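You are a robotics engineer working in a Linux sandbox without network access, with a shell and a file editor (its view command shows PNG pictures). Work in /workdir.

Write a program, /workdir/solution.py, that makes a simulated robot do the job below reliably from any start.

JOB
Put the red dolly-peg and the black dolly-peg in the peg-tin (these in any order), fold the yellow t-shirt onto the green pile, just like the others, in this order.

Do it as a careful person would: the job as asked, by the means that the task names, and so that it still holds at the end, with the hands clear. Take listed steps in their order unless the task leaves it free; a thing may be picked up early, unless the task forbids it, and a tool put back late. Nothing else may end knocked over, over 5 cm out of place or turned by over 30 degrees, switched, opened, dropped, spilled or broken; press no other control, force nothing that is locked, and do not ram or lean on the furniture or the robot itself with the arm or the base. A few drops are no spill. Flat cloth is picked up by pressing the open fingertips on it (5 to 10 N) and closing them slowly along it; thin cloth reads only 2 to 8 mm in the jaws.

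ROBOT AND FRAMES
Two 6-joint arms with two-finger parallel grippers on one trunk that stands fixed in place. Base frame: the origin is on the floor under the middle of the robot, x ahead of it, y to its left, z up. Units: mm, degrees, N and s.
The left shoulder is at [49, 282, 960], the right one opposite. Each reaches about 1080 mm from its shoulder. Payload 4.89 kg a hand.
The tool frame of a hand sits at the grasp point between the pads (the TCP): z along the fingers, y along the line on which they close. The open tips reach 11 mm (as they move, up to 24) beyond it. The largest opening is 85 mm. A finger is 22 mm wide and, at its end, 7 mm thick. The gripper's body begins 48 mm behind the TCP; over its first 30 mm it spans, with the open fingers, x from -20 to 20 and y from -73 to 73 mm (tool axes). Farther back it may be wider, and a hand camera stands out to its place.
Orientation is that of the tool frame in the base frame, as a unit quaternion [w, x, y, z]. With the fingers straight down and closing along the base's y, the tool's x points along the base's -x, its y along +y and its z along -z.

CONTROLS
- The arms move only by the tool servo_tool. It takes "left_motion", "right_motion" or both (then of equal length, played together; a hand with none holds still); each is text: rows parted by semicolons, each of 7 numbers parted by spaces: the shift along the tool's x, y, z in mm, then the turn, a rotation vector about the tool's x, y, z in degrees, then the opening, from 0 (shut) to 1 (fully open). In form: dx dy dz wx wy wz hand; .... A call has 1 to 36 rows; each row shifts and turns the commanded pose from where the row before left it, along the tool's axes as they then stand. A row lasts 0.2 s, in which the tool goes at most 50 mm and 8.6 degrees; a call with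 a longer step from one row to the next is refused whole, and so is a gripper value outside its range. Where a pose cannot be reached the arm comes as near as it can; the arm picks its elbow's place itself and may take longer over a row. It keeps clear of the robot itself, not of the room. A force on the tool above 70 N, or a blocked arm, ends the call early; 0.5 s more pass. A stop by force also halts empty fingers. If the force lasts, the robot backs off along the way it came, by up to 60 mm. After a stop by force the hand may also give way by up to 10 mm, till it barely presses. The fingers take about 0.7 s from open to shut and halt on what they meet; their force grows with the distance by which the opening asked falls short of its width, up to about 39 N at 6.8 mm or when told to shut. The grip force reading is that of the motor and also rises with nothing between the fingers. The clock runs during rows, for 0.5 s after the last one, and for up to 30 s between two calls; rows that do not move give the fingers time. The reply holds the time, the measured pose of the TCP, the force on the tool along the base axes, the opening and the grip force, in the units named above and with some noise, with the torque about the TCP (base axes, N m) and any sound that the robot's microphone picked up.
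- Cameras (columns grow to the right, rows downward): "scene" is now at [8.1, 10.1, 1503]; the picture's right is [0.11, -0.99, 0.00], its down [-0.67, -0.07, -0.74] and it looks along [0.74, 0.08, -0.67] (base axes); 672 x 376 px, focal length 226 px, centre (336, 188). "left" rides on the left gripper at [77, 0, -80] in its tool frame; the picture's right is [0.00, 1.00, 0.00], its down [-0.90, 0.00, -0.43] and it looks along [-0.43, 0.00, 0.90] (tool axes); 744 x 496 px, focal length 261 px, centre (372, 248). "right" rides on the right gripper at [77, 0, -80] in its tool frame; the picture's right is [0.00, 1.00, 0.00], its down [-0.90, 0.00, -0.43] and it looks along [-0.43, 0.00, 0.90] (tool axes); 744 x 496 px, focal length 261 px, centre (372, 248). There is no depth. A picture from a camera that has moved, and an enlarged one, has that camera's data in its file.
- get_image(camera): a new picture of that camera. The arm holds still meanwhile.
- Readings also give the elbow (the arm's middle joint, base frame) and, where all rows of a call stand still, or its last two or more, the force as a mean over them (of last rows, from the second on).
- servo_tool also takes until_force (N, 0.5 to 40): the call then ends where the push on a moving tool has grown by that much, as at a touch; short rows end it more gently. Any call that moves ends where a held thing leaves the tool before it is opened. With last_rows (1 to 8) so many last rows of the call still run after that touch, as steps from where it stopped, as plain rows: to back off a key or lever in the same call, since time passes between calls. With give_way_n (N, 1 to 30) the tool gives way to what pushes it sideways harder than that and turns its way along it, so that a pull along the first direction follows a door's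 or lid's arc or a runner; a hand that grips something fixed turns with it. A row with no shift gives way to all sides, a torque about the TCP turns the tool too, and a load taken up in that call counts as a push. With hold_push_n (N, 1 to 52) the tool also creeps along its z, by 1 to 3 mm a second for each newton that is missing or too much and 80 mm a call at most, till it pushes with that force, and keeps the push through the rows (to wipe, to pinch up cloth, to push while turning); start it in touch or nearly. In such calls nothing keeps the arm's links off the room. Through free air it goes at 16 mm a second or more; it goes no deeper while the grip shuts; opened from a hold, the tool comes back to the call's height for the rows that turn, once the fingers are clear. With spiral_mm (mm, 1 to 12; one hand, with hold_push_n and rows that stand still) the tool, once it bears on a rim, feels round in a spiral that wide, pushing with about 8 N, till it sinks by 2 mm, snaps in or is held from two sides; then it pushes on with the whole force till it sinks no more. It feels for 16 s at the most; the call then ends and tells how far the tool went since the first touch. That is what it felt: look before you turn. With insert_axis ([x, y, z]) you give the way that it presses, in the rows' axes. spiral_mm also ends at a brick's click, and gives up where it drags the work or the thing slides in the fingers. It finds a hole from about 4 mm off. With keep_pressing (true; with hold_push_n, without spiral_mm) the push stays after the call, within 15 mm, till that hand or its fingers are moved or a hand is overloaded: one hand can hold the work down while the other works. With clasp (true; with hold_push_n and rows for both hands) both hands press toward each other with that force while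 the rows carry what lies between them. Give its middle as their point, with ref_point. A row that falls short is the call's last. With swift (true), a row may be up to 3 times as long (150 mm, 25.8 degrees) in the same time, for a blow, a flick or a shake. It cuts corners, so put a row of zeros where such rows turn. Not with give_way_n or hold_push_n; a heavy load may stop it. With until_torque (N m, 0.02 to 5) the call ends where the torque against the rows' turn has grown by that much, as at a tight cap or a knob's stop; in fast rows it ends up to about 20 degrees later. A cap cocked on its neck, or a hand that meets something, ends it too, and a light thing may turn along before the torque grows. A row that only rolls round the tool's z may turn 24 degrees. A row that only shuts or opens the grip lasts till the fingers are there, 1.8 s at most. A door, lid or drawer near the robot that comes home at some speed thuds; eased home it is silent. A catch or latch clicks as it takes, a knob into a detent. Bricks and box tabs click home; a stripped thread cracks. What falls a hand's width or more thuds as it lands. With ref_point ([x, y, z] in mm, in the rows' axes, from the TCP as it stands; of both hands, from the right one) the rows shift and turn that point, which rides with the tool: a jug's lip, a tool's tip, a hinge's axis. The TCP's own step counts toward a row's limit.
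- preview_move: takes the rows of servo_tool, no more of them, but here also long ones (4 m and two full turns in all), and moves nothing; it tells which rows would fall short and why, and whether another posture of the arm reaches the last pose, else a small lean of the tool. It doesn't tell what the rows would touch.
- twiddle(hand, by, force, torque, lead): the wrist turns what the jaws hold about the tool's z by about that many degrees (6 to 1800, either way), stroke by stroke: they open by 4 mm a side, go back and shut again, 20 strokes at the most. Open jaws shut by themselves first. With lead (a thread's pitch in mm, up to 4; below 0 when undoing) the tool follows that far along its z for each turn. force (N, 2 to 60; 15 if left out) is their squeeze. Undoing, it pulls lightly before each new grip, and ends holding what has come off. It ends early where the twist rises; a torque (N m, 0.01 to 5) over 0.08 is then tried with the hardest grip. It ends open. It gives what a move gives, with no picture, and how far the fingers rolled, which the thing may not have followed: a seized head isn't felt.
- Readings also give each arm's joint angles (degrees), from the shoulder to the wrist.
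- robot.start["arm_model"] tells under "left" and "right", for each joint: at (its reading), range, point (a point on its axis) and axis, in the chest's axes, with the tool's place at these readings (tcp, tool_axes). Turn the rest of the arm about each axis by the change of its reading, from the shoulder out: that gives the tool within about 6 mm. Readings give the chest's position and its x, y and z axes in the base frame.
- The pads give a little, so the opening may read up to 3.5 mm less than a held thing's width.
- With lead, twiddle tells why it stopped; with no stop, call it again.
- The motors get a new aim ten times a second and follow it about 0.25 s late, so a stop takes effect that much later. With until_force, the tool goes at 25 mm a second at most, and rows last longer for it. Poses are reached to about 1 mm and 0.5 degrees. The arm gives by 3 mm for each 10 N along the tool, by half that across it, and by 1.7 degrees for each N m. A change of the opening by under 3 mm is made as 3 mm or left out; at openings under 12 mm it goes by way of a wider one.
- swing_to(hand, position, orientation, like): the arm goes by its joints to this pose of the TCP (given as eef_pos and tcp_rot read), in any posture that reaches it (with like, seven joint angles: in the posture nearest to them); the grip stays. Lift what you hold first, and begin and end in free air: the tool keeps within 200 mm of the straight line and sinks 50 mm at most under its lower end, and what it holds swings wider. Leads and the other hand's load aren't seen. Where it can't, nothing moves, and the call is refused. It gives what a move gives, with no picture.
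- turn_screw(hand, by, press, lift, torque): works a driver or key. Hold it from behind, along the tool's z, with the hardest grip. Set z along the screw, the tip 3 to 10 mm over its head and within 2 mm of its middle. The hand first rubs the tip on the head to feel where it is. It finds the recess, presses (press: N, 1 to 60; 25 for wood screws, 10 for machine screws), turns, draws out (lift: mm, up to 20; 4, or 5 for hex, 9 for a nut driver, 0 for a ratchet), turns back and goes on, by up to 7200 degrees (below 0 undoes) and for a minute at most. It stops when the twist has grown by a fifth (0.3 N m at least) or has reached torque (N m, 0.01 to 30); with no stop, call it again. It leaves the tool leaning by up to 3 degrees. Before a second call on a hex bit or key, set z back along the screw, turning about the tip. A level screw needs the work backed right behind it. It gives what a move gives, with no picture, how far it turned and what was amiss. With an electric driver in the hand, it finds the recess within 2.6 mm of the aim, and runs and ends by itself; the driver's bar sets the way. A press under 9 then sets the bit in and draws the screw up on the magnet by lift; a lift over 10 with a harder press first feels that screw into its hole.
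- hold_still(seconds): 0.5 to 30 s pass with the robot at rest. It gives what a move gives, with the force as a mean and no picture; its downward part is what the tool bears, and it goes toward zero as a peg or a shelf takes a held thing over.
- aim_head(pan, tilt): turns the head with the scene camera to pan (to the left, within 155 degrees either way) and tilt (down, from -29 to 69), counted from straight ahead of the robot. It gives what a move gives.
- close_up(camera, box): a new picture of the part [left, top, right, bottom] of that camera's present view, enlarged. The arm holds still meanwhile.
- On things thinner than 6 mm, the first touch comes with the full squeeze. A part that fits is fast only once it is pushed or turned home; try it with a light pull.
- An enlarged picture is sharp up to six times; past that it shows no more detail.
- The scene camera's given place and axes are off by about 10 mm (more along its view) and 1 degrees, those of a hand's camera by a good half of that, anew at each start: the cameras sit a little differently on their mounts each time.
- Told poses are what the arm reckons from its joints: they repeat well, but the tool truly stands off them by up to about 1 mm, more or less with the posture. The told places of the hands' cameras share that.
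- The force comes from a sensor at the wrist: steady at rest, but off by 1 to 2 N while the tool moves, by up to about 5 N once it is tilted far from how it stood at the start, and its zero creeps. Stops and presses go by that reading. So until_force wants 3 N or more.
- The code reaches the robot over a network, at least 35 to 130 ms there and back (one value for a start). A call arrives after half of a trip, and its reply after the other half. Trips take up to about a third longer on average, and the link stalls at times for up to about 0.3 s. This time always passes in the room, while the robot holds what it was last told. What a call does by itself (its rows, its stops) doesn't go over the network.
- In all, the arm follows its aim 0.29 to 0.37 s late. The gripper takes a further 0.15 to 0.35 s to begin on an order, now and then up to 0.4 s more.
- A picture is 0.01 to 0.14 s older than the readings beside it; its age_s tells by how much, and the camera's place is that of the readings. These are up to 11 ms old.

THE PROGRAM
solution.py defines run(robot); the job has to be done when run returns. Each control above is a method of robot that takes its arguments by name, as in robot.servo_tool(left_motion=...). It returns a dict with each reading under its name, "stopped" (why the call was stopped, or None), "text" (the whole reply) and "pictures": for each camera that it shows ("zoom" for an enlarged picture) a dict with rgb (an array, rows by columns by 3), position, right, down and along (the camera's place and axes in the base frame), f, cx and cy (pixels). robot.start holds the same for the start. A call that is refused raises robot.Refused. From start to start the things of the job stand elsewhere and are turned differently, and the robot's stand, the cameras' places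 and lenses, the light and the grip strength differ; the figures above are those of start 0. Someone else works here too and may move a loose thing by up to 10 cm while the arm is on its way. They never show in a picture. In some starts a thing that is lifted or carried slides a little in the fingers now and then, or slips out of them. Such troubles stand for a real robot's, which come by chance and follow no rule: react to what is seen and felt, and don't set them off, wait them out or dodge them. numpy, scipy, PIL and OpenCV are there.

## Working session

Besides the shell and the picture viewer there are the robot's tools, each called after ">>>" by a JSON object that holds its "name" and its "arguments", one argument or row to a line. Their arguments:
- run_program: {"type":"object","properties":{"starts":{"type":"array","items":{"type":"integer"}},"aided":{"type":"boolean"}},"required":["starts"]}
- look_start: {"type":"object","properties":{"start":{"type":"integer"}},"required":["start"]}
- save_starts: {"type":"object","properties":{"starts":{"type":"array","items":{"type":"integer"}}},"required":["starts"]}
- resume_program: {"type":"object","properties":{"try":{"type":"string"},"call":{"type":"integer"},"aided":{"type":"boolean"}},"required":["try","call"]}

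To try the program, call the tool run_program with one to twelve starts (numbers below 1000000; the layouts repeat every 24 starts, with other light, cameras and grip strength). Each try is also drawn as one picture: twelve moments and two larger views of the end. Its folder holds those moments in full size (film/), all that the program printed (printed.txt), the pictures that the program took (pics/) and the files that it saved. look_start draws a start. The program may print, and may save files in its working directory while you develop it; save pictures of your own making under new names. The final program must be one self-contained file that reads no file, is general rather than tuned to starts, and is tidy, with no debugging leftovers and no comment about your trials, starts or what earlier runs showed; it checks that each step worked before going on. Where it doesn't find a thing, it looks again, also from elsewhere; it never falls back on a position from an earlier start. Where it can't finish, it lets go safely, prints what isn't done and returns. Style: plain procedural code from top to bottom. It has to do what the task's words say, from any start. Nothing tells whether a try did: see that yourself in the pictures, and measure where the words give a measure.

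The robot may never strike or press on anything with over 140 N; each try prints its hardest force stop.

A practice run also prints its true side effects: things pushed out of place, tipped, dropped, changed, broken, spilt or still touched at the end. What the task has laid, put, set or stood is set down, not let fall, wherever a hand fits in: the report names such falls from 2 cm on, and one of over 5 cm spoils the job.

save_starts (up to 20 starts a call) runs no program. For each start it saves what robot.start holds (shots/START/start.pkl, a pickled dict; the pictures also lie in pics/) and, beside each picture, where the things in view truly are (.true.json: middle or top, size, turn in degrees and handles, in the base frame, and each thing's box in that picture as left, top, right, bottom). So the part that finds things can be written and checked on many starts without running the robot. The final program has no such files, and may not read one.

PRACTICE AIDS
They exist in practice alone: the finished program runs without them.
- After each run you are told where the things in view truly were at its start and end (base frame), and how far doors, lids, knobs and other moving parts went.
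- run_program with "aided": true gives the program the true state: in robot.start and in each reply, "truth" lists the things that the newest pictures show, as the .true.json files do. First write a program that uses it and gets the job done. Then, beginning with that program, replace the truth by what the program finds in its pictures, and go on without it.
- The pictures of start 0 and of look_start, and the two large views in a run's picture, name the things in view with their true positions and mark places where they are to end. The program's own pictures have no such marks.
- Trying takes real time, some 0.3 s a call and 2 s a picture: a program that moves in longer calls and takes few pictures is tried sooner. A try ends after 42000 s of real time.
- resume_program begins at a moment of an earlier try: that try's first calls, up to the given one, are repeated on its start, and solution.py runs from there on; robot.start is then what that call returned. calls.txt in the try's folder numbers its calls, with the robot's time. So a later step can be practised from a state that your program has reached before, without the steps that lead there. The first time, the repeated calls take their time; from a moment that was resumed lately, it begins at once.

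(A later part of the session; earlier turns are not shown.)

```bash
cd /workdir && cat src/c_pegs.py
```

```text
# ---------------------------------------------------------------- the room

PEG_LENGTH, PEG_WIDTH = 100.0, 16.0
BOX_SIZES = {"blue": (165.0, 96.0, 40.0), "green": (202.0, 170.0, 40.0)}


def table_view():
    """An enlarged scene picture of the table."""
    near, right, left = S.get("edges", (560.0, -800.0, 800.0))
    return take("scene", [above((x, y), 0.0) for x in (near - 20, 1250.0) for y in (right + 100, left)])


def table_ends(picture):
    """The table's right and left ends."""
    cells = grid((640, -1300), (1150, 1300), 5.0)
    top = np.any([colours(picture)[colour] for colour in ("bare", "green", "yellow")], 0)
    ys = cells[0, :, 1][blobs(from_above(picture, top, cells, S["table"]).mean(0) > 0.3)[0]]
    return ys[0], ys[-1]


def table_front(pictures, middle):
    """The table's near edge, where pictures from above turn from floor to table."""
    cells = grid((450, middle - 300), (720, middle + 300), 2.0)
    light = np.median(np.hstack([from_above(p, colours(p)["light"], cells, S["table"]) for p in pictures]), axis=1)
    return cells[np.argmax(light[4:] - light[:-4]) + 2, 0, 0]


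def on_table(picture):
    """The pixels that show the table or what stands on it."""
    near, right, left = S["edges"]
    pixels = np.stack(np.meshgrid(*map(np.arange, picture["rgb"].shape[1::-1])), -1)
    spots = on_level(picture, pixels, S["table"])
    return ((spots > (near - 5, right)) & (spots < (1350.0, left))).all(-1) & (rays(picture, pixels)[1][..., 2] < -0.2)


def box_outline(box, level):
    """Points round a box (x, y, heading, length, width, height) with rounded corners, at a height over the table."""
    ahead = direction(box[2])
    arc = np.stack([direction(a) for a in np.arange(7.5, 360, 15)])
    local = np.sign(arc) * (np.array(box[3:5]) / 2 - 12.0) + 12.0 * arc
    return np.c_[box[:2] + local @ np.stack([ahead, leftward(ahead)]), np.full(len(arc), S["table"] + level)]


def find_box(picture, colour):
    """The tin (blue) or the pile (green) as (x, y, heading, length, width, height), or None."""
    masks = colours(picture)
    parts = blobs(morph(masks[colour] & on_table(picture), cv2.MORPH_CLOSE, 2), 60)
    if not parts:
        return None
    pixels = np.argwhere(parts[0])[:, ::-1]
    sizes = np.array(BOX_SIZES[colour])
    middle, _, _, angle = rectangle(on_level(picture, pixels, S["table"] + sizes[2] / 2))
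    probes = np.stack([direction(a) for a in np.arange(0, 360, 7.5)], 1)
    extent = (pixels @ probes).max(0) + 0.5
    pixel_size = np.linalg.norm(above(middle, 0.0) - picture["position"]) / picture["f"]

    def misfit(box):
        outline = project(picture, np.concatenate([box_outline(box, 0.0), box_outline(box, box[5])]))
        return np.concatenate([((outline @ probes).max(0) - extent) * pixel_size, (box[3:] - sizes) * (3, 3, 5)])

    fits = [least_squares(misfit, [*middle, angle + turn, *sizes], loss="soft_l1", f_scale=2.0) for turn in (0, 45, 90)]
    best = min(fits, key=lambda fit: fit.cost)
    return best.x if np.abs(best.fun).mean() < 4.0 else None


def find_pile(picture):
    """The pile as a box whose heading points to the collars."""
    box = find_box(picture, "green")
    if box is None:
        return None
    cells = grid(box[:2] - 110, box[:2] + 110, 2.0)
    printed = from_above(picture, colours(picture)["purple"], cells, S["table"] + box[5]) > 0.5
    to_collar = box[:2] - cells[printed].mean(0) if printed.sum() > 30 else np.array([1.0, 0.0])
    box[2] = wrap(box[2] + (0 if direction(box[2]) @ to_collar > 0 else 180))
    return box


def in_box(box, points, margin=0.0):
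    ahead = direction(box[2])
    local = (np.asarray(points)[..., :2] - box[:2]) @ np.stack([ahead, leftward(ahead)], 1)
    return (np.abs(local) < box[3:5] / 2 + margin).all(-1)


def bar_scores(image, step, angle):
    """How much more of an image's value lies on a peg-sized bar than round it, for every place of the bar."""
    offsets = grid((-66, -66), (66 + step, 66 + step), step)
    along, across = np.abs(offsets @ direction(angle)), np.abs(offsets @ leftward(direction(angle)))
    bar = np.clip(PEG_LENGTH / 2 + 1 - along, 0, 2) * np.clip(PEG_WIDTH / 2 + 1 - across, 0, 2)
    border = ((along < 45) & (across > 13) & (across < 20)) | ((along > 55) & (along < 63) & (across < 8))
    return cv2.filter2D(image, -1, (bar / bar.sum() - border / border.sum()).astype(np.float32))


def best_bar(picture, image, low, high, z, allowed):
    """The score, the middle and the heading of the likeliest peg at a level, among the allowed places."""
    angles = np.arange(0.0, 180.0, 7.5)
    for step in (2.0, 1.0):
        cells = grid(low, high, step)
        seen = from_above(picture, image, cells, z)
        scores = np.stack([bar_scores(seen, step, angle) for angle in angles]) * allowed(cells)
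        k, i, j = np.unravel_index(scores.argmax(), scores.shape)
        low, high, angle = cells[i, j] - 75, cells[i, j] + 75, angles[k]
        angles = angle + np.arange(-6.0, 6.1, 1.5)
    return scores[k, i, j], np.array([*cells[i, j], z]), angle


def peg_likeness(picture, colour):
    masks = colours(picture)
    if colour == "red":
        return masks["red"].astype(np.float32)
    return np.clip((0.55 - masks["light"]) / 0.25, 0, 1) * masks["black"]


def find_peg(picture, colour, near=None):
    """A peg on the table or on the pile as (middle, heading), or None."""
    front, right, left = S["edges"]
    pile, z = S["pile"], S["table"] + PEG_WIDTH / 2
    low, high = np.array([front - 60, right]), np.array([1300.0, left])
    if near is not None:
        low, high = np.maximum(low, near[:2] - 190), np.minimum(high, near[:2] + 190)
    likeness = peg_likeness(picture, colour)

    def free(cells):
        return ((cells[..., 0] > front + 8) & (cells[..., 1] > right + 20) & (cells[..., 1] < left - 20)
                & ~in_box(S["tin"], cells, 15.0) & ~in_box(pile, cells, 8.0))

    score, middle, angle = max(
        best_bar(picture, likeness, low, high, z, free),
        best_bar(picture, likeness, pile[:2] - 190, pile[:2] + 190, z + pile[5], lambda cells: in_box(pile, cells, -5.0)),
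        key=lambda bar: bar[0])
    return (middle, angle) if score > 0.38 else None


def survey():
    """Calibrate the cameras, and find the table, the pile and the tin."""
    robot = S["robot"]
    note(robot.aim_head(pan=4.0, tilt=37.0))
    move({hand: parked(hand) for hand in HANDS}, speed=450.0)
    whole = take("scene")
    pictures = [table_view()]
    S["white"]["scene"] = table_colour(pictures[0])
    middle = 0.5 * np.mean(table_ends(whole))
    for x, apart, height, yaw, pitch in ((680, 220, 340, 0, -8), (660, 200, 260, 45, 0), (720, 200, 260, -45, -5),
                                         (660, 170, 170, 0, 10)):
        move({hand: (above((x, middle + apart * SIDE[hand]), height), tool(-SIDE[hand] * yaw, pitch), FULL_OPENING)
              for hand in HANDS}, speed=400.0)
        note(robot.hold_still(seconds=0.5))
        pictures += [take(hand) for hand in HANDS]
    if calibrate(pictures) < 0.5:
        print("The cameras' calibration is poor.")
    S["edges"] = (table_front(pictures[1:3], middle), *table_ends(whole))
    withdraw(HANDS)
    for attempt in range(3):
        picture = table_view() if attempt == 0 else hand_view("right", (700.0 + 120 * attempt, S["edges"][1] + 330), 380.0)
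        for name, box in (("pile", find_pile(picture)), ("tin", find_box(picture, "blue"))):
            if box is not None and name not in S:
                S[name] = box
        if "pile" in S and "tin" in S:
            return
    raise GiveUp("the pile or the tin was not found")


def hand_view(hand, spot, height, yaw=0.0):
    """A hand camera's picture of a spot on the table, from about that height."""
    position = above(spot, height)
    for _ in range(40):
        rotation = leant_tool(hand, position, yaw)
        if np.degrees(np.arccos(-rotation[2, 2])) < 16 and reach_left(hand, position, rotation) > 0:
            break
        position[:2] -= 15.0 * direction(outward(hand, position))
    move({hand: (position, rotation, FULL_OPENING)}, speed=400.0)
    return take(hand)


# ---------------------------------------------------------------- pegs

def hand_shape(opening):
    """Points on the outside of a gripper, in its tool frame."""
    half = opening / 2
    sections = np.array([(tip_reach(opening), 11, half + 7), (-12, 11, half + 14), (-27, 14, half + 32), (-48, 20, 58),
                         (-66, 20, 69), (-90, 38, 69)])
    levels = np.arange(sections[0, 0], -91, -9.0)
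    thick, wide = (np.interp(-levels, -sections[:, 0], sections[:, k]) for k in (1, 2))
    points = [(a * min(t, 20 if abs(b) == 1 else 40), b * w, z) for z, t, w in zip(levels, thick, wide)
              for a in (-1, 1) for b in (-1, -0.5, 0.5, 1)]
    points += [(x, y, z) for x in (62, 95) for y in (-16, 16) for z in (-68, -110)]
    points += [(-68, y, z) for y in (-22, 22) for z in (-92, -135)]
    return np.array(points, float)


def box_distance(box, points):
    """How far points lie outside a box's outline; below zero inside it."""
    ahead = direction(box[2])
    local = np.abs((points[..., :2] - box[:2]) @ np.stack([ahead, leftward(ahead)], 1)) - (box[3:5] / 2 - 12.0)
    return np.linalg.norm(np.maximum(local, 0), axis=-1) + np.minimum(local.max(-1), 0) - 12.0


def tin_clearance(points):
    """The least gap that each set of points keeps to the tin's floor and wall and to the pile."""
    tin, pile = S["tin"], S["pile"]
    height = points[..., 2] - S["table"]
    wall = np.hypot(np.maximum(np.abs(box_distance(tin, points) + 1.5) - 1.5, 0), np.maximum(height - tin[5], 0))
    inside = box_distance(tin, points) < 0
    shirts = np.hypot(np.maximum(box_distance(pile, points), 0), np.maximum(height - pile[5], 0))
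    return np.minimum(np.minimum(wall, shirts), np.where(inside, 3 * (height - 4.0), height)).min(-1)


def peg_grip(middle, yaw, pitch, offset):
    """The tool pose that holds a lying peg at an offset along it, with the tips just clear of what it lies on."""
    rotation = spin(UP, yaw) @ spin([0, 1, 0], -pitch) @ tool(0.0)
    angle = np.radians(np.abs(pitch))
    depth = tip_reach(PEG_WIDTH) - (6.5 - 11.0 * np.sin(angle)) / np.cos(angle)
    along = spin(UP, yaw)[..., 0] * np.asarray(offset)[..., None]
    return middle + along - rotation[..., 2] * np.asarray(depth)[..., None], rotation


def plan_placing(lying, peg=None, grip=None):
    """The grip (pitch, offset) and the tool pose that lay a peg low and clear in the tin, beside one lying there."""
    tin = S["tin"]
    random = np.random.default_rng(0)
    across = leftward(direction(tin[2]))
    across *= np.sign(across @ direction(outward("right", tin)))
    low = np.array([-25.0, -25.0, -35.0, -50.0, 1.0, -25.0, -22.0])
    high = np.array([25.0, 25.0, 35.0, 50.0, 18.0, 25.0, 22.0])
    if grip is not None:
        low[5:] = high[5:] = grip
    shape = hand_shape(PEG_WIDTH + 12)
    best = None
    for flip in (0.0, 180.0):
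        samples = random.uniform(low, high, (2500, 7))
        for spread in (0.12, 0.05, 0.0):
            lengthwise, sideways, turn, roll, gap, pitch, offset = samples.T
            yaw = tin[2] + flip + turn
            axis = spin(UP, yaw)[..., 0]
            middle = np.c_[tin[:2] + np.outer(lengthwise, direction(tin[2])) + np.outer(sideways, across),
                           S["table"] + 4.0 + PEG_WIDTH / 2 + gap]
            position, rotation = peg_grip(middle, yaw, pitch, offset)
            rolled = Rotation.from_rotvec(axis * roll[:, None], degrees=True).as_matrix()
            position, rotation = middle + (rolled @ (position - middle)[..., None])[..., 0], rolled @ rotation
            stretch = np.minimum(reach_left("right", position, rotation), reach_left("right", position + 45 * UP, rotation))
            if peg is not None:
                picks = [reach_left("right", *peg_grip(peg[0], peg[1] + turned + 0 * yaw, pitch, offset)) for turned in (0, 180)]
                stretch = np.minimum(stretch, np.maximum(*picks) - 12.0)
            ends = middle[:, None] + axis[:, None] * np.array([-1.0, 1.0])[:, None] * (PEG_LENGTH / 2 - 4)
            room = np.minimum(-box_distance(tin, ends).max(-1) - 13.0,
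                              tin_clearance(position[:, None] + shape @ rotation.transpose(0, 2, 1)))
            if lying is None:
                crowding = 0.1 * np.abs(sideways - 20.0)
            else:
                off_line = (ends[..., :2] - lying[0][:2]) @ leftward(direction(lying[1]))
                crowding = 0.2 * np.clip(22.0 - (off_line * np.sign(off_line.sum(-1))[:, None]).min(-1), 0, 25)
            merit = (np.minimum(room, 9.0) - 0.25 * gap - crowding - 0.05 * np.abs(pitch)
                     - 0.05 * np.abs(offset) - 0.03 * np.abs(roll) + 2.0 * np.minimum(stretch - 5.0, 0))
            order = np.argsort(-merit)[:25]
            k = order[0]
            if stretch[k] > 2 and room[k] > 2 and (best is None or merit[k] > best[0]):
                best = merit[k], (pitch[k], offset[k]), position[k], rotation[k]
            samples = np.clip(np.repeat(samples[order], 40, 0) + random.normal(size=(1000, 7)) * spread * (high - low), low, high)
    return best and best[1:]


def look_for_peg(colour):
    """Find a peg with the scene camera, else with the hands' cameras."""
    peg = find_peg(table_view(), colour)
    for hand in HANDS:
        if peg is None:
            peg = find_peg(hand_view(hand, (760.0, np.mean(S["edges"][1:]) + 220 * SIDE[hand]), 330.0), colour)
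            withdraw([hand])
    return peg


def pick_peg(hand, colour, peg, grip):
    """Take a peg up from where a close look shows it; tell whether it is held."""
    for looks in range(4):
        poses = [peg_grip(peg[0], peg[1] + turned, *grip) for turned in (0.0, 180.0)]
        position, rotation = max(poses, key=lambda pose: min(reach_left(hand, *pose), 15) - 0.01 * abs(posture(hand, *pose)[1])
                                 - 5 * looks * np.abs(pose[1] - S["aim"][hand][1]).sum())
        if reach_left(hand, position, rotation) < 3:
            return False
        hover = position + 75.0 * UP
        if looks and np.linalg.norm(hover - place(hand)) < 14.0:
            break
        move({hand: [(hover + 50 * UP * (place(hand)[2] > hover[2] + 60), rotation, 60.0), (hover, None, None)]}, speed=350.0)
        peg = find_peg(take(hand), colour, peg[0])
        if peg is None:
            return False
    else:
        return False
    move({hand: [(position + 45 * UP, rotation, 31.0), (position + 14 * UP, None, None)]}, speed=100.0)
    move({hand: (position, None, None)}, speed=25.0, until_force=6.0)
    set_opening({hand: 0.0})
    move({hand: (above(position, 95.0 + position[2] - S["table"] - 26), None, None)}, speed=120.0)
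    return holds_peg(hand)


def holds_peg(hand):
    return 8.0 < grip_width(hand) < 22.0


def relay_peg(hand, colour, peg):
    """Bring a peg to where the right hand can take it in any grip."""
    other = find_peg(table_view(), "black" if colour == "red" else "red")
    spots = [np.array([x, S["pile"][1] + y]) for y in (270.0, 340.0) for x in (720.0, 790.0, 670.0)]
    spots = [spot for spot in spots if other is None or np.linalg.norm(spot - other[0][:2]) > 110] or spots
    spot = min(spots, key=lambda spot: abs(spot[1]))
    spot = above((spot[0], max(spot[1], -120.0) if hand == "left" else spot[1]), PEG_WIDTH / 2)
    for pitch in (0.0, 15.0, 30.0):
        if max(reach_left(hand, *peg_grip(peg[0], peg[1] + turned, pitch, 0.0)) for turned in (0, 180)) > 15:
            break
    if pick_peg(hand, colour, peg, (pitch, 0.0)):
        position, rotation = peg_grip(spot, outward(hand, spot) / 2, pitch, 0.0)
        move({hand: [(position + 85 * UP, rotation, None), (position + 12 * UP, None, None)]}, speed=160.0)
        move({hand: (position, None, None)}, speed=25.0, until_force=4.0)
    set_opening({hand: 34.0})
    withdraw([hand])


def lay_peg_in_tin(lying, grip):
    """Carry the held peg to the tin, as it now stands, and let go of it on the tin's floor; tell whether that was done."""
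    for attempt in range(3):
        plan = plan_placing(lying, grip=grip)
        if plan is None:
            raise GiveUp("the tin is out of reach")
        position, rotation = plan[1:]
        back = np.array([*direction(outward("right", position)), 0.0])
        if attempt == 0:
            move({"right": (np.array([*(position - 230 * back)[:2], S["table"] + 130]), rotation, None)}, speed=200.0)
        if not holds_peg("right"):
            return False
        seen = find_box(take("right"), "blue")
        if seen is None or np.linalg.norm(seen[:2] - S["tin"][:2]) < 12:
            break
        S["tin"] = seen
    move({"right": [(position + 80 * UP - 25 * back, rotation, None), (position + 45 * UP, None, None)]}, speed=160.0)
    if not holds_peg("right"):
        return False
    move({"right": (position, None, None)}, speed=25.0, until_force=4.0)
    set_opening({"right": PEG_WIDTH + 12})
    move({"right": [(place("right") + 45 * UP, None, None), (position + 110 * UP - 60 * back, None, None)]}, speed=100.0)
    return True


def peg_in_tin(colour):
    """Look into the tin from close by; return the peg as (middle, heading) if it lies there."""
    tin = S["tin"]
    spot = above(tin[:2] - 150 * direction(outward("right", tin)), 230.0)
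    move({"right": (spot, leant_tool("right", spot, outward("right", spot)), FULL_OPENING)}, speed=350.0)
    picture = take("right", np.concatenate([box_outline(tin, -20.0), box_outline(tin, 70.0)]))
    likeness = colours(picture)["red" if colour == "red" else "soot"]
    score, middle, angle = best_bar(picture, likeness, tin[:2] - 150, tin[:2] + 150, S["table"] + 14.0,
                                    lambda cells: in_box(tin, cells))
    return (middle, angle) if score > 0.5 else None


def put_pegs_in_tin():
    """Put both pegs in the tin; return the colours of those that are not there."""
    waiting, lying = ["red", "black"], None
    for _ in range(10):
        if not waiting:
            break
        colour = waiting[0]
        seen = find_box(table_view(), "blue")
        S["tin"] = S["tin"] if seen is None else seen
        peg = look_for_peg(colour)
        released = False
        if peg is not None:
            plan = plan_placing(lying, peg=peg)
            if plan is None:
                relay_peg("left" if peg[0][1] > 0 else "right", colour, peg)
                continue
            released = pick_peg("right", colour, peg, plan[0]) and lay_peg_in_tin(lying, plan[0])
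        seen = peg_in_tin(colour) if released or peg is None else None
        withdraw(["right"])
        if seen is not None or (released and find_peg(table_view(), colour) is None):
            waiting.remove(colour)
            lying = seen
        else:
            waiting.reverse()
    return waiting
```

```bash
cd /workdir && cat src/d_shirt.py
```

```text
# ---------------------------------------------------------------- seeing the shirt

CELL = 2.0
BODY_WIDTH, BODY_LENGTH = 316.0, 438.0


def cloth_pixels(picture):
    """The pixels that show the yellow shirt."""
    if "cloth" not in picture:
        parts = blobs(morph(colours(picture)["yellow"], cv2.MORPH_CLOSE, 2), 40)
        large = [part for part in parts if part.sum() > 0.05 * parts[0].sum()]
        picture["cloth"] = ndimage.binary_fill_holes(np.any(large or [np.zeros(picture["rgb"].shape[:2], bool)], 0))
    return picture["cloth"]


def table_cells():
    near, right, left = S["edges"]
    return grid((near - 60, right), (1300.0, left), CELL)


def value_at(image, spots):
    """An image of the table's cells, read at spots."""
    index = (np.asarray(spots) - (S["edges"][0] - 60, S["edges"][1])) / CELL
    return ndimage.map_coordinates(image, np.moveaxis(index, -1, 0), order=1, mode="nearest")


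def clear_pixels(picture):
    """The pixels in which a hand's own fingers cannot be."""
    rows, columns = np.indices(picture["rgb"].shape[:2])
    return (rows < picture["cy"] + 0.14 * picture["f"]) | (np.abs(columns - picture["cx"]) > 0.9 * picture["f"])


def footprint(pictures, level, pixels=cloth_pixels):
    """The cells that the shirt, or another thing's pixels, cover at a level over the table in all pictures that show them."""
    cells, z = table_cells(), S["table"] + level
    shown, denied = np.zeros((2, *cells.shape[:2]), bool)
    for picture in pictures:
        cloth = pixels(picture)
        shown |= from_above(picture, cloth, cells, z) > 0.5
        if picture["camera"] != "scene":
            denied |= from_above(picture, clear_pixels(picture) & ~cloth, cells, z) > 0.5
    parts = blobs(morph(shown & ~denied, cv2.MORPH_OPEN, 1), 300)
    return ndimage.binary_fill_holes(parts[0]) if parts else None


def heights(pictures, mask, base):
    """The height of the cloth over each cell, from where its weave matches in two pictures."""
    part = ndimage.find_objects(morph(mask, cv2.MORPH_DILATE, 8).astype(int))[0]
    cells, weight = table_cells()[part], morph(mask, cv2.MORPH_ERODE, 1)[part].astype(np.float32)
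    shades = [np.log(cv2.GaussianBlur(p["rgb"].astype(np.float32), (0, 0), 0.6)[..., :2].mean(2) + 6.0) for p in pictures]
    levels = np.arange(-4.0, 70.0, 2.0)
    scores = []
    for level in levels:
        seen = [from_above(p, shade, cells, S["table"] + base + level) for p, shade in zip(pictures, shades)]
        a, b = (np.clip(s - cv2.GaussianBlur(s, (0, 0), 2.5), -0.05, 0.05) * weight for s in seen)
        ab, aa, bb = (cv2.GaussianBlur(v, (0, 0), 4.0) for v in (a * b, a * a, b * b))
        scores.append(ab / np.sqrt(aa * bb + 1e-12) - 0.001 * level)
    result = np.zeros(mask.shape)
    result[part] = ndimage.median_filter(levels[np.argmax(scores, 0)], 5)
    return result * mask


def outline_of(mask):
    """Points about 2 mm apart round a footprint, anticlockwise."""
    contour = max(cv2.findContours(mask.astype(np.uint8), cv2.RETR_EXTERNAL, cv2.CHAIN_APPROX_NONE)[0], key=len)[:, 0]
    points = ndimage.gaussian_filter1d(table_cells()[contour[:, 1], contour[:, 0]], 1.5, axis=0, mode="wrap")
    points = points if cv2.contourArea(points.astype(np.float32), True) > 0 else points[::-1]
    run = np.concatenate([[0.0], np.cumsum(np.linalg.norm(np.diff(points, axis=0), axis=1))])
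    return np.stack([np.interp(np.arange(0.0, run[-1], CELL), run, points[:, k]) for k in (0, 1)], 1)


def corners_of(outline):
    """The outline's outer corners as (tip, outward direction, degrees by which the outline turns there)."""
    before, after = outline - np.roll(outline, 17, 0), np.roll(outline, -17, 0) - outline
    turn = wrap(np.degrees(np.arctan2(*after.T[::-1]) - np.arctan2(*before.T[::-1])))
    peaks = np.nonzero((turn >= ndimage.maximum_filter1d(turn, 25, mode="wrap")) & (turn > 27))[0]
    return [(outline[k], unit(unit(before[k]) - unit(after[k])), turn[k]) for k in peaks]


def describe(pictures, level=3.0, base=0.0):
    """What two pictures from above show of the shirt, or None."""
    mask = footprint(pictures, base + level)
    if mask is None:
        return None
    cells, outline = table_cells(), outline_of(mask)
    printed = np.any([from_above(p, colours(p)["purple"], cells, S["table"] + base + level) > 0.5 for p in pictures], 0)
    inside = CELL * (ndimage.distance_transform_edt(mask) - ndimage.distance_transform_edt(~mask) + 0.5 - mask)
    return dict(spots=cells[mask], middle=cells[mask].mean(0), outline=outline, corners=corners_of(outline), inside=inside,
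                height=heights(pictures, mask, base), print=cells[printed & (inside > 6)])


def look_down(middle):
    """Pictures of both hands' cameras from high over the near half of the table, either side of a y."""
    goals = {}
    for hand in HANDS:
        position = above((S["edges"][0] + 140, middle + 150.0 * SIDE[hand]), 390.0)
        while reach_left(hand, position, tool(0.0, 9.0)) < 10:
            position[:2] -= 10.0 * direction(outward(hand, position))
        goals[hand] = position, tool(0.0, 9.0), FULL_OPENING
    travel(goals)
    return [take(hand) for hand in HANDS]


def look_at_shirt(middle=None, level=3.0, base=0.0):
    """The shirt as seen from above a y, or else from above where the scene camera shows it."""
    for _ in range(4):
        if middle is None:
            travel({hand: parked(hand) for hand in HANDS})
            rough = footprint([table_view()], 10.0)
            middle = np.mean(S["edges"][1:]) if rough is None else table_cells()[rough][:, 1].mean()
        seen = describe(look_down(middle), level, base)
        if seen is not None and abs(seen["middle"][1] - middle) < 130:
            return seen
        middle = seen and seen["middle"][1]
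    raise GiveUp("the shirt was not found on the table")


def hanging_shirt():
    """How far the shirt hangs below the two hands that hold it, and whether its print faces the robot."""
    top = np.mean([held_spot(hand) for hand in HANDS], 0)
    picture = take("scene", [top + (x, y, z) for x in (-60, 60) for y in (-340, 340) for z in (-520, 60)])
    cloth = cloth_pixels(picture)
    if not cloth.any():
        return 400.0, True
    origin, ways = rays(picture, np.argwhere(cloth)[:, ::-1])
    lowest = np.percentile(origin[2] + ways[:, 2] * (top[0] - origin[0]) / ways[:, 0], 0.1)
    return np.clip(top[2] - lowest, 150.0, 450.0), colours(picture)["purple"][cloth].mean() > 0.004


def find_hem(seen):
    """The flaw and the two corners of the edge that is most like a hem: flat, straight and between two parallel sides."""
    best = np.inf, None, None
    ups = np.arange(30.0, 160.0, 25.0)
    for first, second in itertools.permutations(seen["corners"], 2):
        span = second[0] - first[0]
        length, inward = np.linalg.norm(span), leftward(unit(span))
        if not 235 < length < 345:
            continue
        edge = first[0] + np.linspace(0.08, 0.92, 16)[:, None] * span
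        bulge = value_at(seen["inside"], edge)
        height = np.median(value_at(seen["height"], edge[2:-2] + np.array([16.0, 26.0, 36.0, 50.0, 70.0])[:, None, None] * inward))
        sides = np.array([value_at(seen["inside"], corner[0] + ups[:, None] * inward) for corner in (first, second)]).T
        slopes, starts = np.polyfit(ups, sides, 1)
        flaw = (abs(length - 305) / 30 + np.maximum(bulge / 15, -bulge / 4).mean() + max(height - 4, 0) / 3
                + (sides - starts - ups[:, None] * slopes).std(0).sum() / 2 + 8 * abs(slopes.sum()) + 4 * np.abs(slopes).max()
                + np.maximum(np.abs(starts - 3) - 8, 0).sum() / 5 + max(85000 - CELL ** 2 * len(seen["spots"]), 0) / 6000)
        if flaw < best[0]:
            best = flaw, first, second
    return best


def sleeve_ends(seen, first, second):
    """The tips that stand out farthest to either side of the body, well away from the hem between two spots."""
    across = unit(second - first)
    up = (seen["outline"] - first) @ leftward(across)
    upper = seen["outline"][up >= min(0.45 * up.max(), up.max())]
    return [tip_toward(seen, upper, unit(side * across + 0.25 * leftward(across))) for side in (-1, 1)]


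def trailing_tips(seen, ahead):
    """Of a shirt that was laid out in a direction, the tip that hung lowest and the held end that is farther from it."""
    lowest = tip_toward(seen, seen["outline"], -ahead)
    along = seen["outline"] @ ahead
    leading = seen["outline"][along > along.max() - 0.35 * np.ptp(along)]
    ends = [tip_toward(seen, leading, unit(side * leftward(ahead) + 0.3 * ahead)) for side in (-1, 1)]
    return [lowest, max(ends, key=lambda end: np.linalg.norm(end[0] - lowest[0]))]


def tip_toward(seen, points, way):
    """The outline's farthest point in a direction and the outward direction of the cloth that ends there."""
    tip = points[np.argmax(points @ way)]
    return tip, unit(tip - seen["spots"][np.linalg.norm(seen["spots"] - tip, axis=1) < 45].mean(0))


def far_tips(seen, turn):
    """The two ends of the footprint along its longest line, turned by some degrees."""
    outline = seen["outline"]
    distances = np.linalg.norm(outline[:, None] - outline, axis=2)
    a, b = np.unravel_index(distances.argmax(), distances.shape)
    way = direction(heading(outline[a] - outline[b]) + turn)
    return [(outline[np.argmax(side * outline @ way)], side * way) for side in (-1, 1)]


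def to_table(lie, local):
    """Spots of the shirt (across to its left, up from its hem) on the table, for a lie (x, y, heading, skew)."""
    local, ahead = np.asarray(local, float), direction(lie[2])
    return np.asarray(lie[:2]) + local[..., :1] * (leftward(ahead) + lie[3] * ahead) + local[..., 1:] * ahead


def to_shirt(lie, spots):
    ahead = direction(lie[2])
    across = (spots - lie[:2]) @ leftward(ahead)
    return np.stack([across, (spots - lie[:2]) @ ahead - lie[3] * across], -1)


def fit_shirt(seen):
    """The lie (x, y, heading, skew, width, where the hem ends) of an open shirt that fits best, and its misfit in mm."""
    def misfit(lie):
        half = [(lie[4] / 2, up) for up in range(50, 231, 30)] + [(across, lie[5]) for across in (20, 60, 100, 130)]
        half += [(125, 406), (100, 417), (75, 428), (52, BODY_LENGTH - 2), (15, 424)]
        local = np.array(half + [(-across, up) for across, up in half])
        return np.append(value_at(seen["inside"], to_table(lie, local)),
                         [0.4 * (lie[4] - BODY_WIDTH), 0.2 * (lie[5] - 10), 20 * lie[3]])

    fits = [least_squares(misfit, [*seen["middle"] - 230 * direction(turn), turn, 0.0, BODY_WIDTH, 10.0], loss="soft_l1",
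                          f_scale=4.0, x_scale=(1, 1, 0.3, 0.005, 1, 1), max_nfev=40)
            for turn in range(0, 360, 45)]
    best = min(fits, key=lambda fit: fit.cost)
    return best.x, np.abs(best.fun).mean()


def unevenness(seen, lie):
    """The height of the highest folds on the shirt's body."""
    return np.percentile(value_at(seen["height"], to_table(lie, grid((-120, 60), (121, 380), 8.0))), 95)
```

```bash
cd /workdir && cat src/e_cloth.py
```

```text
# ---------------------------------------------------------------- handling cloth

P = dict(opening=30.0, hem_open=33.0, hem_inset=26.0, relax=8.0, side_half=99.0, length=220.0, dip=240.0, attempts=1, check=3.0,
         side_in=9.0, side_up=32.0, sleeve_in=10.0, sleeve_up=305.0, side_sweep=0.0,
         half_in=7.0, half_open=34.0, half_sweep=0.0, half_across=64.0, half_round=15.0,
         mode="X", grab_in=6.0, grab_open=36.0, grab_end=45.0, grab_top=62.0, end_lean=50.0, taut=2.0, over=55.0, shift=9.0,
         short=8.0, twist=2.0, speed=150.0, low_over=50.0, low_drop=45.0)


def tips_at(spot, height, rotation, opening):
    """The tool pose whose lowest point stands at a height, with the fingertips over a spot."""
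    position = above(spot, 0.0) - tip_reach(opening) * rotation[..., 2]
    position[..., 2] = S["table"] + height - (rotation[..., 2, :] @ hand_shape(opening).T).min(-1)
    return position, rotation, opening


def carried(hand, spot, height, rotation):
    """A waypoint with the shut fingertips over a spot, leant outward from a rotation as far as the arm's reach asks."""
    leant = spin([*leftward(direction(outward(hand, spot))), 0], -np.arange(0.0, 84.0, 2.0)) @ rotation
    position = tips_at(spot, height, leant, 26.0)[0]
    k = np.argmax(np.minimum(reach_left(hand, position, leant), 14.0))
    return position[k], leant[k], 0.0


def possible(hand, pose, boxes=("pile", "tin")):
    """Whether the arm reaches a pose, with its gripper clear of the pile and the tin."""
    points = pose[0] + hand_shape(max(pose[2], 26.0)) @ pose[1].T
    return reach_left(hand, *pose[:2]) > 5 and not any(
        ((box_distance(S[box], points) < 10) & (points[:, 2] < S["table"] + S[box][5] + 1.5)).any() for box in boxes)


def ground(spot):
    """The height over the table of what lies under the cloth at a spot."""
    return S["pile"][5] + 2.0 if box_distance(S["pile"], spot) < 0 else 0.0


def stop(spot, height, turn=0.0, tilt=(0.0, 0.0)):
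    """A stop on a hand's way: it has turned by some degrees there, and its fingers point aside by a vector of degrees."""
    return spot, height, turn, np.asarray(tilt)


def job(spot, closing, stops, weight=0.3, upright=False):
    """A pinch at a spot, best closing along a heading, and the stops through which it is carried."""
    return dict(spot=spot, closing=closing, stops=stops, weight=weight, upright=upright)


def stances(hand, task):
    """The ways (cost, yaw, pitch, share of the tilts) in which a hand reaches a job's spot with both fingertips level."""
    offset, pitch = grid((-180, -35), (180, 36), 5.0).reshape(-1, 2).T
    yaw = wrap(offset + task["closing"])
    rotation = tool(yaw, pitch)
    low, high = (tips_at(task["spot"], ground(task["spot"]) + height, rotation, 30.0)[0] for height in (0.0, 70.0))
    fits = np.minimum(reach_left(hand, low, rotation), reach_left(hand, high, rotation)) > 8
    cost = (np.abs(pitch) + task["weight"] * np.abs(wrap(offset + 90, 180))
            + 0.3 * np.maximum(np.abs(posture(hand, low, rotation)[1]) - 100, 0))
    best = {}
    for k in np.argsort(cost):
        if fits[k]:
            best.setdefault((round(offset[k] / 22.5), round(pitch[k] / 15)), (cost[k], yaw[k], pitch[k]))
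    shares = (1.0, 0.6, 0.2) if task["stops"][-1][3].any() else (1.0,)
    return [(way[0] + 25.0 * (1 - share), *way[1:], share) for way in best.values() for share in shares]


def route(hand, task, yaw, pitch, share):
    """A hand's way of doing a job, or None if the arm cannot go it."""
    rotation, stops = tool(yaw, pitch), task["stops"]
    pitches = np.linspace(pitch, 0.0 if task["upright"] else pitch, len(stops))
    wanted = [tool(yaw + turn, kept, share * np.linalg.norm(tilt), heading(tilt)) for (_, _, turn, tilt), kept in zip(stops, pitches)]
    way = [carried(hand, spot, height, best) for (spot, height, _, _), best in zip(stops, wanted)]
    poses = [tips_at(task["spot"], ground(task["spot"]), rotation, 30.0)] + way
    if not all(possible(hand, pose) for pose in poses) or np.abs(np.diff([posture(hand, *pose[:2])[1] for pose in poses])).max() > 150:
        return None
    poses.append(drawn_back(hand, way[-1], 90.0, 0.0))
    return dict(spot=task["spot"], yaw=yaw, rotation=rotation, way=way, balls=[arm_balls(hand, *pose[:2]) for pose in poses],
                lean=max(np.degrees(Rotation.from_matrix(pose[1] @ best.T).magnitude()) for pose, best in zip(way, wanted)))


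def plan_hands(tasks):
    """The cost and the routes of the best way in which hands do their jobs together, or (inf, None)."""
    routes = {}
    options = [[(hand, way) for way in stances(hand, task)] for hand, task in tasks.items()]
    for choice in sorted(itertools.product(*options), key=lambda choice: sum(way[0] for _, way in choice))[:4000]:
        for hand, way in choice:
            if (hand, way) not in routes:
                routes[hand, way] = route(hand, tasks[hand], *way[1:])
        plan = {option[0]: routes[option] for option in choice}
        if all(plan.values()) and (len(plan) == 1 or arms_gap(*(plan[hand]["balls"] for hand in HANDS)) > 18):
            return sum(way[0] + 0.3 * plan[hand]["lean"] + 0.1 * np.linalg.norm(plan[hand]["spot"] - arm_base(hand)[:2])
                       for hand, way in choice), plan
    return np.inf, None


def cheapest(plans):
    return min(plans, key=lambda pair: pair[0], default=(np.inf, None))


def plan_jobs(*jobs):
    """Share one or two jobs between the hands in the best way."""
    return cheapest(plan_hands(dict(zip(hands, jobs))) for hands in (HANDS, HANDS[::-1]))


def holds_cloth(hand):
    return S["aim"][hand][2] < 1 and grip_width(hand) > 0.9


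def held_spot(hand):
    position, rotation = S["aim"][hand][:2]
    return position + 22.0 * rotation[:, 2]


def through(*steps):
    return {hand: [step[hand] for step in steps] for hand in steps[0]}


def pinch(plan, opening, thickness=0.0, least=2.4):
    """Press the open fingertips on the cloth and close them along it, anew and wider where a hand gets too little."""
    def poses(height, width):
        return {hand: tips_at(plan[hand]["spot"], ground(plan[hand]["spot"]) + thickness + height, plan[hand]["rotation"], width)
                for hand in hands}

    hands = list(plan)
    travel({**{hand: parked(hand) for hand in HANDS}, **poses(70.0, opening)})
    for wide in (opening, opening + 10.0):
        rows = path(poses(9.0, wide), 130.0)
        steps = [poses(height, wide) for height in (4.0, 1.0, -0.5)]
        steps += [poses(0.2 if k % 2 == 0 else -0.5, width) for k, width in enumerate((0.8 * wide, 0.6 * wide, 13.0, 0, 0, 0, 0))]
        play({hand: rows[hand] + [step[hand] for step in steps] for hand in hands})
        hands = [hand for hand in hands if not holds_cloth(hand) or grip_width(hand) < least]
        if not hands or wide > opening:
            break
        play(through(poses(3.0, wide), poses(9.0, wide + 10.0), poses(9.0, wide + 10.0)))
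    weak = [hand for hand in plan if holds_cloth(hand) and S["reply"][hand + "_finger_force"] < 15]
    if weak:
        play({hand: [(*S["aim"][hand][:2], width) for width in (max(grip_width(hand), 3.5) + 2.0, 0.0)] for hand in weak})
    return all(holds_cloth(hand) for hand in plan)


def drawn_back(hand, pose, distance, opening):
    """A pose with the fingers open and drawn back out of the cloth, within the arm's reach."""
    position = pose[0] - distance * unit(pose[1][:, 2] - 0.3 * UP)
    position[:2] -= np.clip(6.0 - posture(hand, position, pose[1])[0], 0, 40) * direction(outward(hand, position))
    return position, pose[1], opening


def let_go(rows, opening=28.0):
    """Play rows for the hands, then open the fingers and draw them back; tell whether that went as meant."""
    stopped = play({hand: rows[hand] + [drawn_back(hand, rows[hand][-1], distance, opening) for distance in (0.0, 12.0, 40.0, 70.0)]
                    for hand in rows})
    if stopped:
        set_down()
    return not stopped


def set_down():
    """Lay down whatever cloth the hands still hold: in place if it is low, else drawn out over the free table by one hand."""
    holding = [hand for hand in HANDS if holds_cloth(hand)]
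    if holding and held_spot(holding[0])[2] > S["table"] + 140:
        hand, other = holding[0], OTHER[holding[0]]
        set_opening({other: 40.0})
        move({other: [(place(other) + [*-60 * direction(outward(other, place(other))), 40], None, None), parked(other)]}, 400.0)
        upright = tool(outward(hand, place(hand)))
        middle, way = np.array([S["edges"][0] + 170, work_middle() + 50]), np.array([0.0, SIDE[hand]])
        move({hand: [carried(hand, middle + along * way, height, upright)
                     for along, height in ((-120, 480.0), (-120, 400.0), (60, 170.0), (240, 20.0))]})
    elif holding:
        move({hand: carried(hand, held_spot(hand)[:2], ground(held_spot(hand)) + 15.0, S["aim"][hand][1]) for hand in holding})
    set_opening({hand: max(S["aim"][hand][2], 34.0) for hand in HANDS})


def carry(plan, opening, thickness=0.0, speed=170.0):
    """Pinch, go the planned routes and let go; tell whether that went as planned."""
    if not (plan and pinch(plan, opening, thickness, 0.0)):
        set_down()
        return False
    return let_go(path({hand: plan[hand]["way"] for hand in plan}, speed))


# ---------------------------------------------------------------- spreading the shirt

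def work_middle():
    """The y at which the shirt is spread and folded."""
    return float(np.clip(S["pile"][1] + 410.0, 60.0, 150.0))


def drag_near(seen):
    """Draw the whole shirt over the table to where both hands reach it."""
    shift = np.array([S["edges"][0] + 170, work_middle()]) - seen["middle"]
    depth = value_at(seen["inside"], seen["spots"])
    spots = seen["spots"][(depth >= min(18, depth.max())) & (np.abs(box_distance(S["pile"], seen["spots"])) > 20)]
    closing = heading(far_tips(seen, 0.0)[0][1]) + 90
    for lead in (0.0, 0.25, 0.5, 1.0) if len(seen["spots"]) * CELL ** 2 < 50000 else (1.0, 0.5, 0.0):
        spot = spots[np.linalg.norm(spots - seen["middle"] - lead * shift, axis=1).argmin()]
        height = 14.0 + (S["pile"][5] + 20) * (box_distance(S["pile"], np.linspace(spot, spot + shift, 12)).min() < 50)
        plan = plan_jobs(job(spot, closing, [stop(spot, height), stop(spot + shift, height)]))[1]
        if plan:
            return carry(plan, 45.0, 3.0)
    raise GiveUp("the shirt lies out of reach")


def plan_hold(tips, inset, by_hem, swapped=False):
    """Plan to pinch two tips of the shirt and to lift it up between the hands, which face the robot side by side."""
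    plans = []
    for left, right in (tips, tips[::-1]):
        spots = dict(left=left[0] - inset * left[1], right=right[0] - inset * right[1])
        start, span = (spots["left"] + spots["right"]) / 2, spots["left"] - spots["right"]
        turn, apart = wrap(90 - heading(span)), np.linalg.norm(span) - 4
        if abs(turn) > 115 or (swapped and turn > -45):
            continue
        shift = np.array([S["edges"][0] + 130, work_middle()]) - start
        tasks = {}
        for hand, tip in zip(HANDS, (left, right)):
            stops = [stop(start + share * shift + SIDE[hand] * apart / 2 * direction(heading(span) + share * turn),
                          55 + 415 * share, share * turn) for share in (0.0, 0.25, 0.5, 0.75, 1.0)]
            tasks[hand] = job(spots[hand], heading(tip[1]) if by_hem else heading(span) + 90, stops, upright=True)
        plans.append(plan_hands(tasks))
    return cheapest(plans)


def both(middle, height, apart, line):
    """Waypoints that hold the shirt out along a heading (from the right hand to the left), each hand turned with it."""
    ways = {}
    for hand in HANDS:
        spot = middle + SIDE[hand] * apart / 2 * direction(line)
        ways[hand] = carried(hand, spot, height, tool(np.clip(line + S["twist"][hand], *outward(hand, spot) + np.array([-145, 145]))))
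    return ways


def hold_up(plan):
    """Lift the pinched shirt between the hands and pull it taut; return how far apart they are, or None if it slips."""
    if move({hand: plan[hand]["way"] for hand in HANDS}, speed=300.0) or not all(map(holds_cloth, HANDS)):
        return None
    S["twist"] = {hand: heading(-S["aim"][hand][1][:, 0]) - 90 for hand in HANDS}
    middle = (held_spot("left") + held_spot("right"))[:2] / 2
    apart = np.linalg.norm(held_spot("left") - held_spot("right"))
    play(through(*[both(middle, 470.0, wide, 90.0) for wide in np.arange(apart + 10, max(apart + 20, 540.0), 10.0)]), until_force=3.2)
    return np.linalg.norm(held_spot("left") - held_spot("right")) - P["relax"] if all(map(holds_cloth, HANDS)) else None


def laying_way(end, way, apart, length, dip):
    """Waypoints that lower the held shirt till it touches and draw it out along a heading, to end at a spot.

    With a dip, its lower part is first laid the other way round and lifted again, which opens sleeves that hang folded."""
    ahead, line = direction(way), wrap(way, 180) + 90
    stops = [(40, length + 25), (70, length - 15), (65 + dip, length - dip - 5), (90 + dip, length + 35)] if dip else []
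    stops += [(length + 25, length + 25), (length - 5, length - 10)]
    stops += [(share * length, 6 + share * (length - 16)) for share in (0.75, 0.5, 0.25, 0.1, 0.0)]
    middle = (held_spot("left") + held_spot("right"))[:2] / 2
    turning = [both(middle + share * (end - stops[0][0] * ahead - middle), 470.0, apart, 90 + share * (line - 90))
               for share in ((0.33, 0.67) if abs(line - 90) > 35 else ())]
    evening = (end - length * ahead)[1] / 10 if dip else 0.0
    return through(*turning, *[both(end - behind * ahead, height, apart, line - evening * np.clip((behind - length + 70) / 95, 0, 1))
                               for behind, height in stops])


def plan_laying(apart, length, ways, outline, margin, dip):
    """Where the hands end and their heading on the way there, so that an outline (behind, aside) lies free and in reach."""
    near, _, left = S["edges"]
    ends = grid((near + 10, max(S["pile"][1] + 140, -200)), (1100.0, left - 100), 10.0).reshape(-1, 1, 2)
    choices = []
    for way in ways:
        ahead, across = direction(way), direction(wrap(way, 180) + 90)
        points = ends - outline[:, :1] * ahead + outline[:, 1:] * across
        room = np.min([box_distance(S["pile"], points) - 15, box_distance(S["tin"], points) - 15,
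                       points[..., 0] - near - margin, left - 10 - points[..., 1]], 0).min(1)
        far = np.max([np.linalg.norm(ends[:, 0] - back * ahead + SIDE[hand] * apart / 2 * across - arm_base(hand)[:2], axis=1)
                      for hand in HANDS for back in (0.0, length + 25)], 0)
        if dip:
            cost = far + 3.0 * abs(wrap(way, 180)) - 8 * np.minimum(room, 0) + np.abs(ends[:, 0, 1] - work_middle())
        else:
            cost = far + 0.5 * abs(wrap(way, 180)) - 3 * np.minimum(room, 0) + 20 * np.maximum(far - 1058, 0)
        choices += [(cost[k], ends[k, 0], way) for k in np.argsort(cost)[:40]]
    for _, end, way in sorted(choices, key=lambda choice: choice[0]):
        poses = laying_way(end, way, apart, length, dip)
        if (all(possible(hand, pose) for hand in HANDS for pose in poses[hand])
                and arms_gap(*([arm_balls(hand, *pose[:2]) for pose in poses[hand]] for hand in HANDS)) > 18):
            return end, way
    return None


def lay_out(apart, by_hem):
    """Lay the held shirt out; return where the hands ended and their heading, or None.

    Hanging by its hem with its front to the robot, it is laid face down. With its back to the robot it is laid sideways,
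    so that the hands can change corners."""
    length, print_shows = hanging_shirt()
    ways, margin, dip = np.arange(-30.0, 31.0, 7.5), np.clip(415.0 - length, 10.0, 30.0), 0.0
    half = [(behind, max(apart / 2 + 25, 200) if behind < 100 else 200) for behind in np.linspace(-15, length, 7)]
    if by_hem and print_shows:
        ways, margin, dip = ways + 180, 14.0, P["dip"]
        half = [(-15, 160), (100, 160), (210, 205), (255, 228), (295, 250), (320, 215), (345, 175), (370, 140), (388, 95), (405, 52)]
    elif by_hem:
        ways, margin, half = [-89.0], 25.0, [(behind, 160) for behind in (-12, 200, length)]
    plan = plan_laying(apart, length, ways, np.array([(behind, aside * k) for behind, aside in half for k in (-1, 0, 1)]), margin, dip)
    say('lay', plan, apart, length, print_shows)
    if plan is None:
        set_down()
        return None
    rows = path(laying_way(*plan, apart, length, dip), 230.0)
    for hand in HANDS if by_hem else ():
        position, rotation, _ = rows[hand][-1]
        rows[hand] += [(position - drop * UP, rotation, width) for drop, width in ((4, 0), (6, 0), (6.7, 16), (6, 28), (6.7, 34))]
    return plan if let_go(rows, 34.0 if by_hem else 28.0) else None


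def next_hold(seen, held, laid, rounds):
    """The name of the next hold and the two tips that it takes, after a hold that was laid out or after none."""
    flaw, *hem = find_hem(seen)
    say('flaw', flaw)
    if flaw < 5.0 and (held == "sleeves" or (held == "hem" and abs(laid[1]) < 120)):
        return "hem", hem
    if flaw < 8.5:
        return "sleeves", sleeve_ends(seen, hem[0][0], hem[1][0])
    if held == "hem":
        return "sleeves", sleeve_ends(seen, laid[0], laid[0] + leftward(direction(laid[1])))
    if held and rounds % 4 != 3:
        return "sleeves", trailing_tips(seen, direction(laid[1]))
    return "tips", far_tips(seen, 70.0 * bool(held))


def spread_shirt():
    """Lift the shirt by two tips, by its sleeves and by its hem in turn, till it lies flat; return what is seen and its lie."""
    held, laid, tries = None, None, 0
    for rounds in range(20):
        seen = look_at_shirt(laid and laid[0][1] - 200 * direction(laid[1])[1])
        lie, misfit = fit_shirt(seen)
        say('fit', lie, misfit, unevenness(seen, lie), len(seen["print"]))
        if (misfit < min(2.2 + 0.5 * tries, 3.5) and unevenness(seen, lie) < min(11 + 2 * tries, 16)
                and len(seen["print"]) < 60 and abs(wrap(lie[2])) < 45):
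            return seen, lie
        step, tips = next_hold(seen, held, laid, rounds)
        by_hem = step == "hem"
        cost, plan = plan_hold(tips, P["hem_inset"] if by_hem else 20.0, by_hem, by_hem and held == "hem")
        for inset in () if by_hem or not held else (40.0, 65.0):
            plan = plan or plan_hold(tips, inset, False)[1]
        tag(step); say('cost', cost, np.array([tip[0] for tip in tips]), plan and {h: (r['spot'].round().tolist(), round(r['yaw']), round(r['lean'])) for h, r in plan.items()})
        astray = np.linalg.norm(seen["middle"] - (S["edges"][0] + 170, work_middle()))
        if (plan is None and astray > 70) or (not held and cost > 215 and astray > 150):
            drag_near(seen)
            held = laid = None
            continue
        for turn in (30.0, -30.0, 60.0, -60.0, 90.0):
            if plan is None:
                step, by_hem, plan = "tips", False, plan_hold(far_tips(seen, turn), 20.0, False)[1]
        apart = hold_up(plan) if plan and pinch(plan, P["hem_open"] if by_hem else 32.0) else None
        if apart is None:
            set_down()
        laid = apart and lay_out(apart, by_hem)
        held = laid and step
        tries += by_hem
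    raise GiveUp("the shirt could not be spread out")
```

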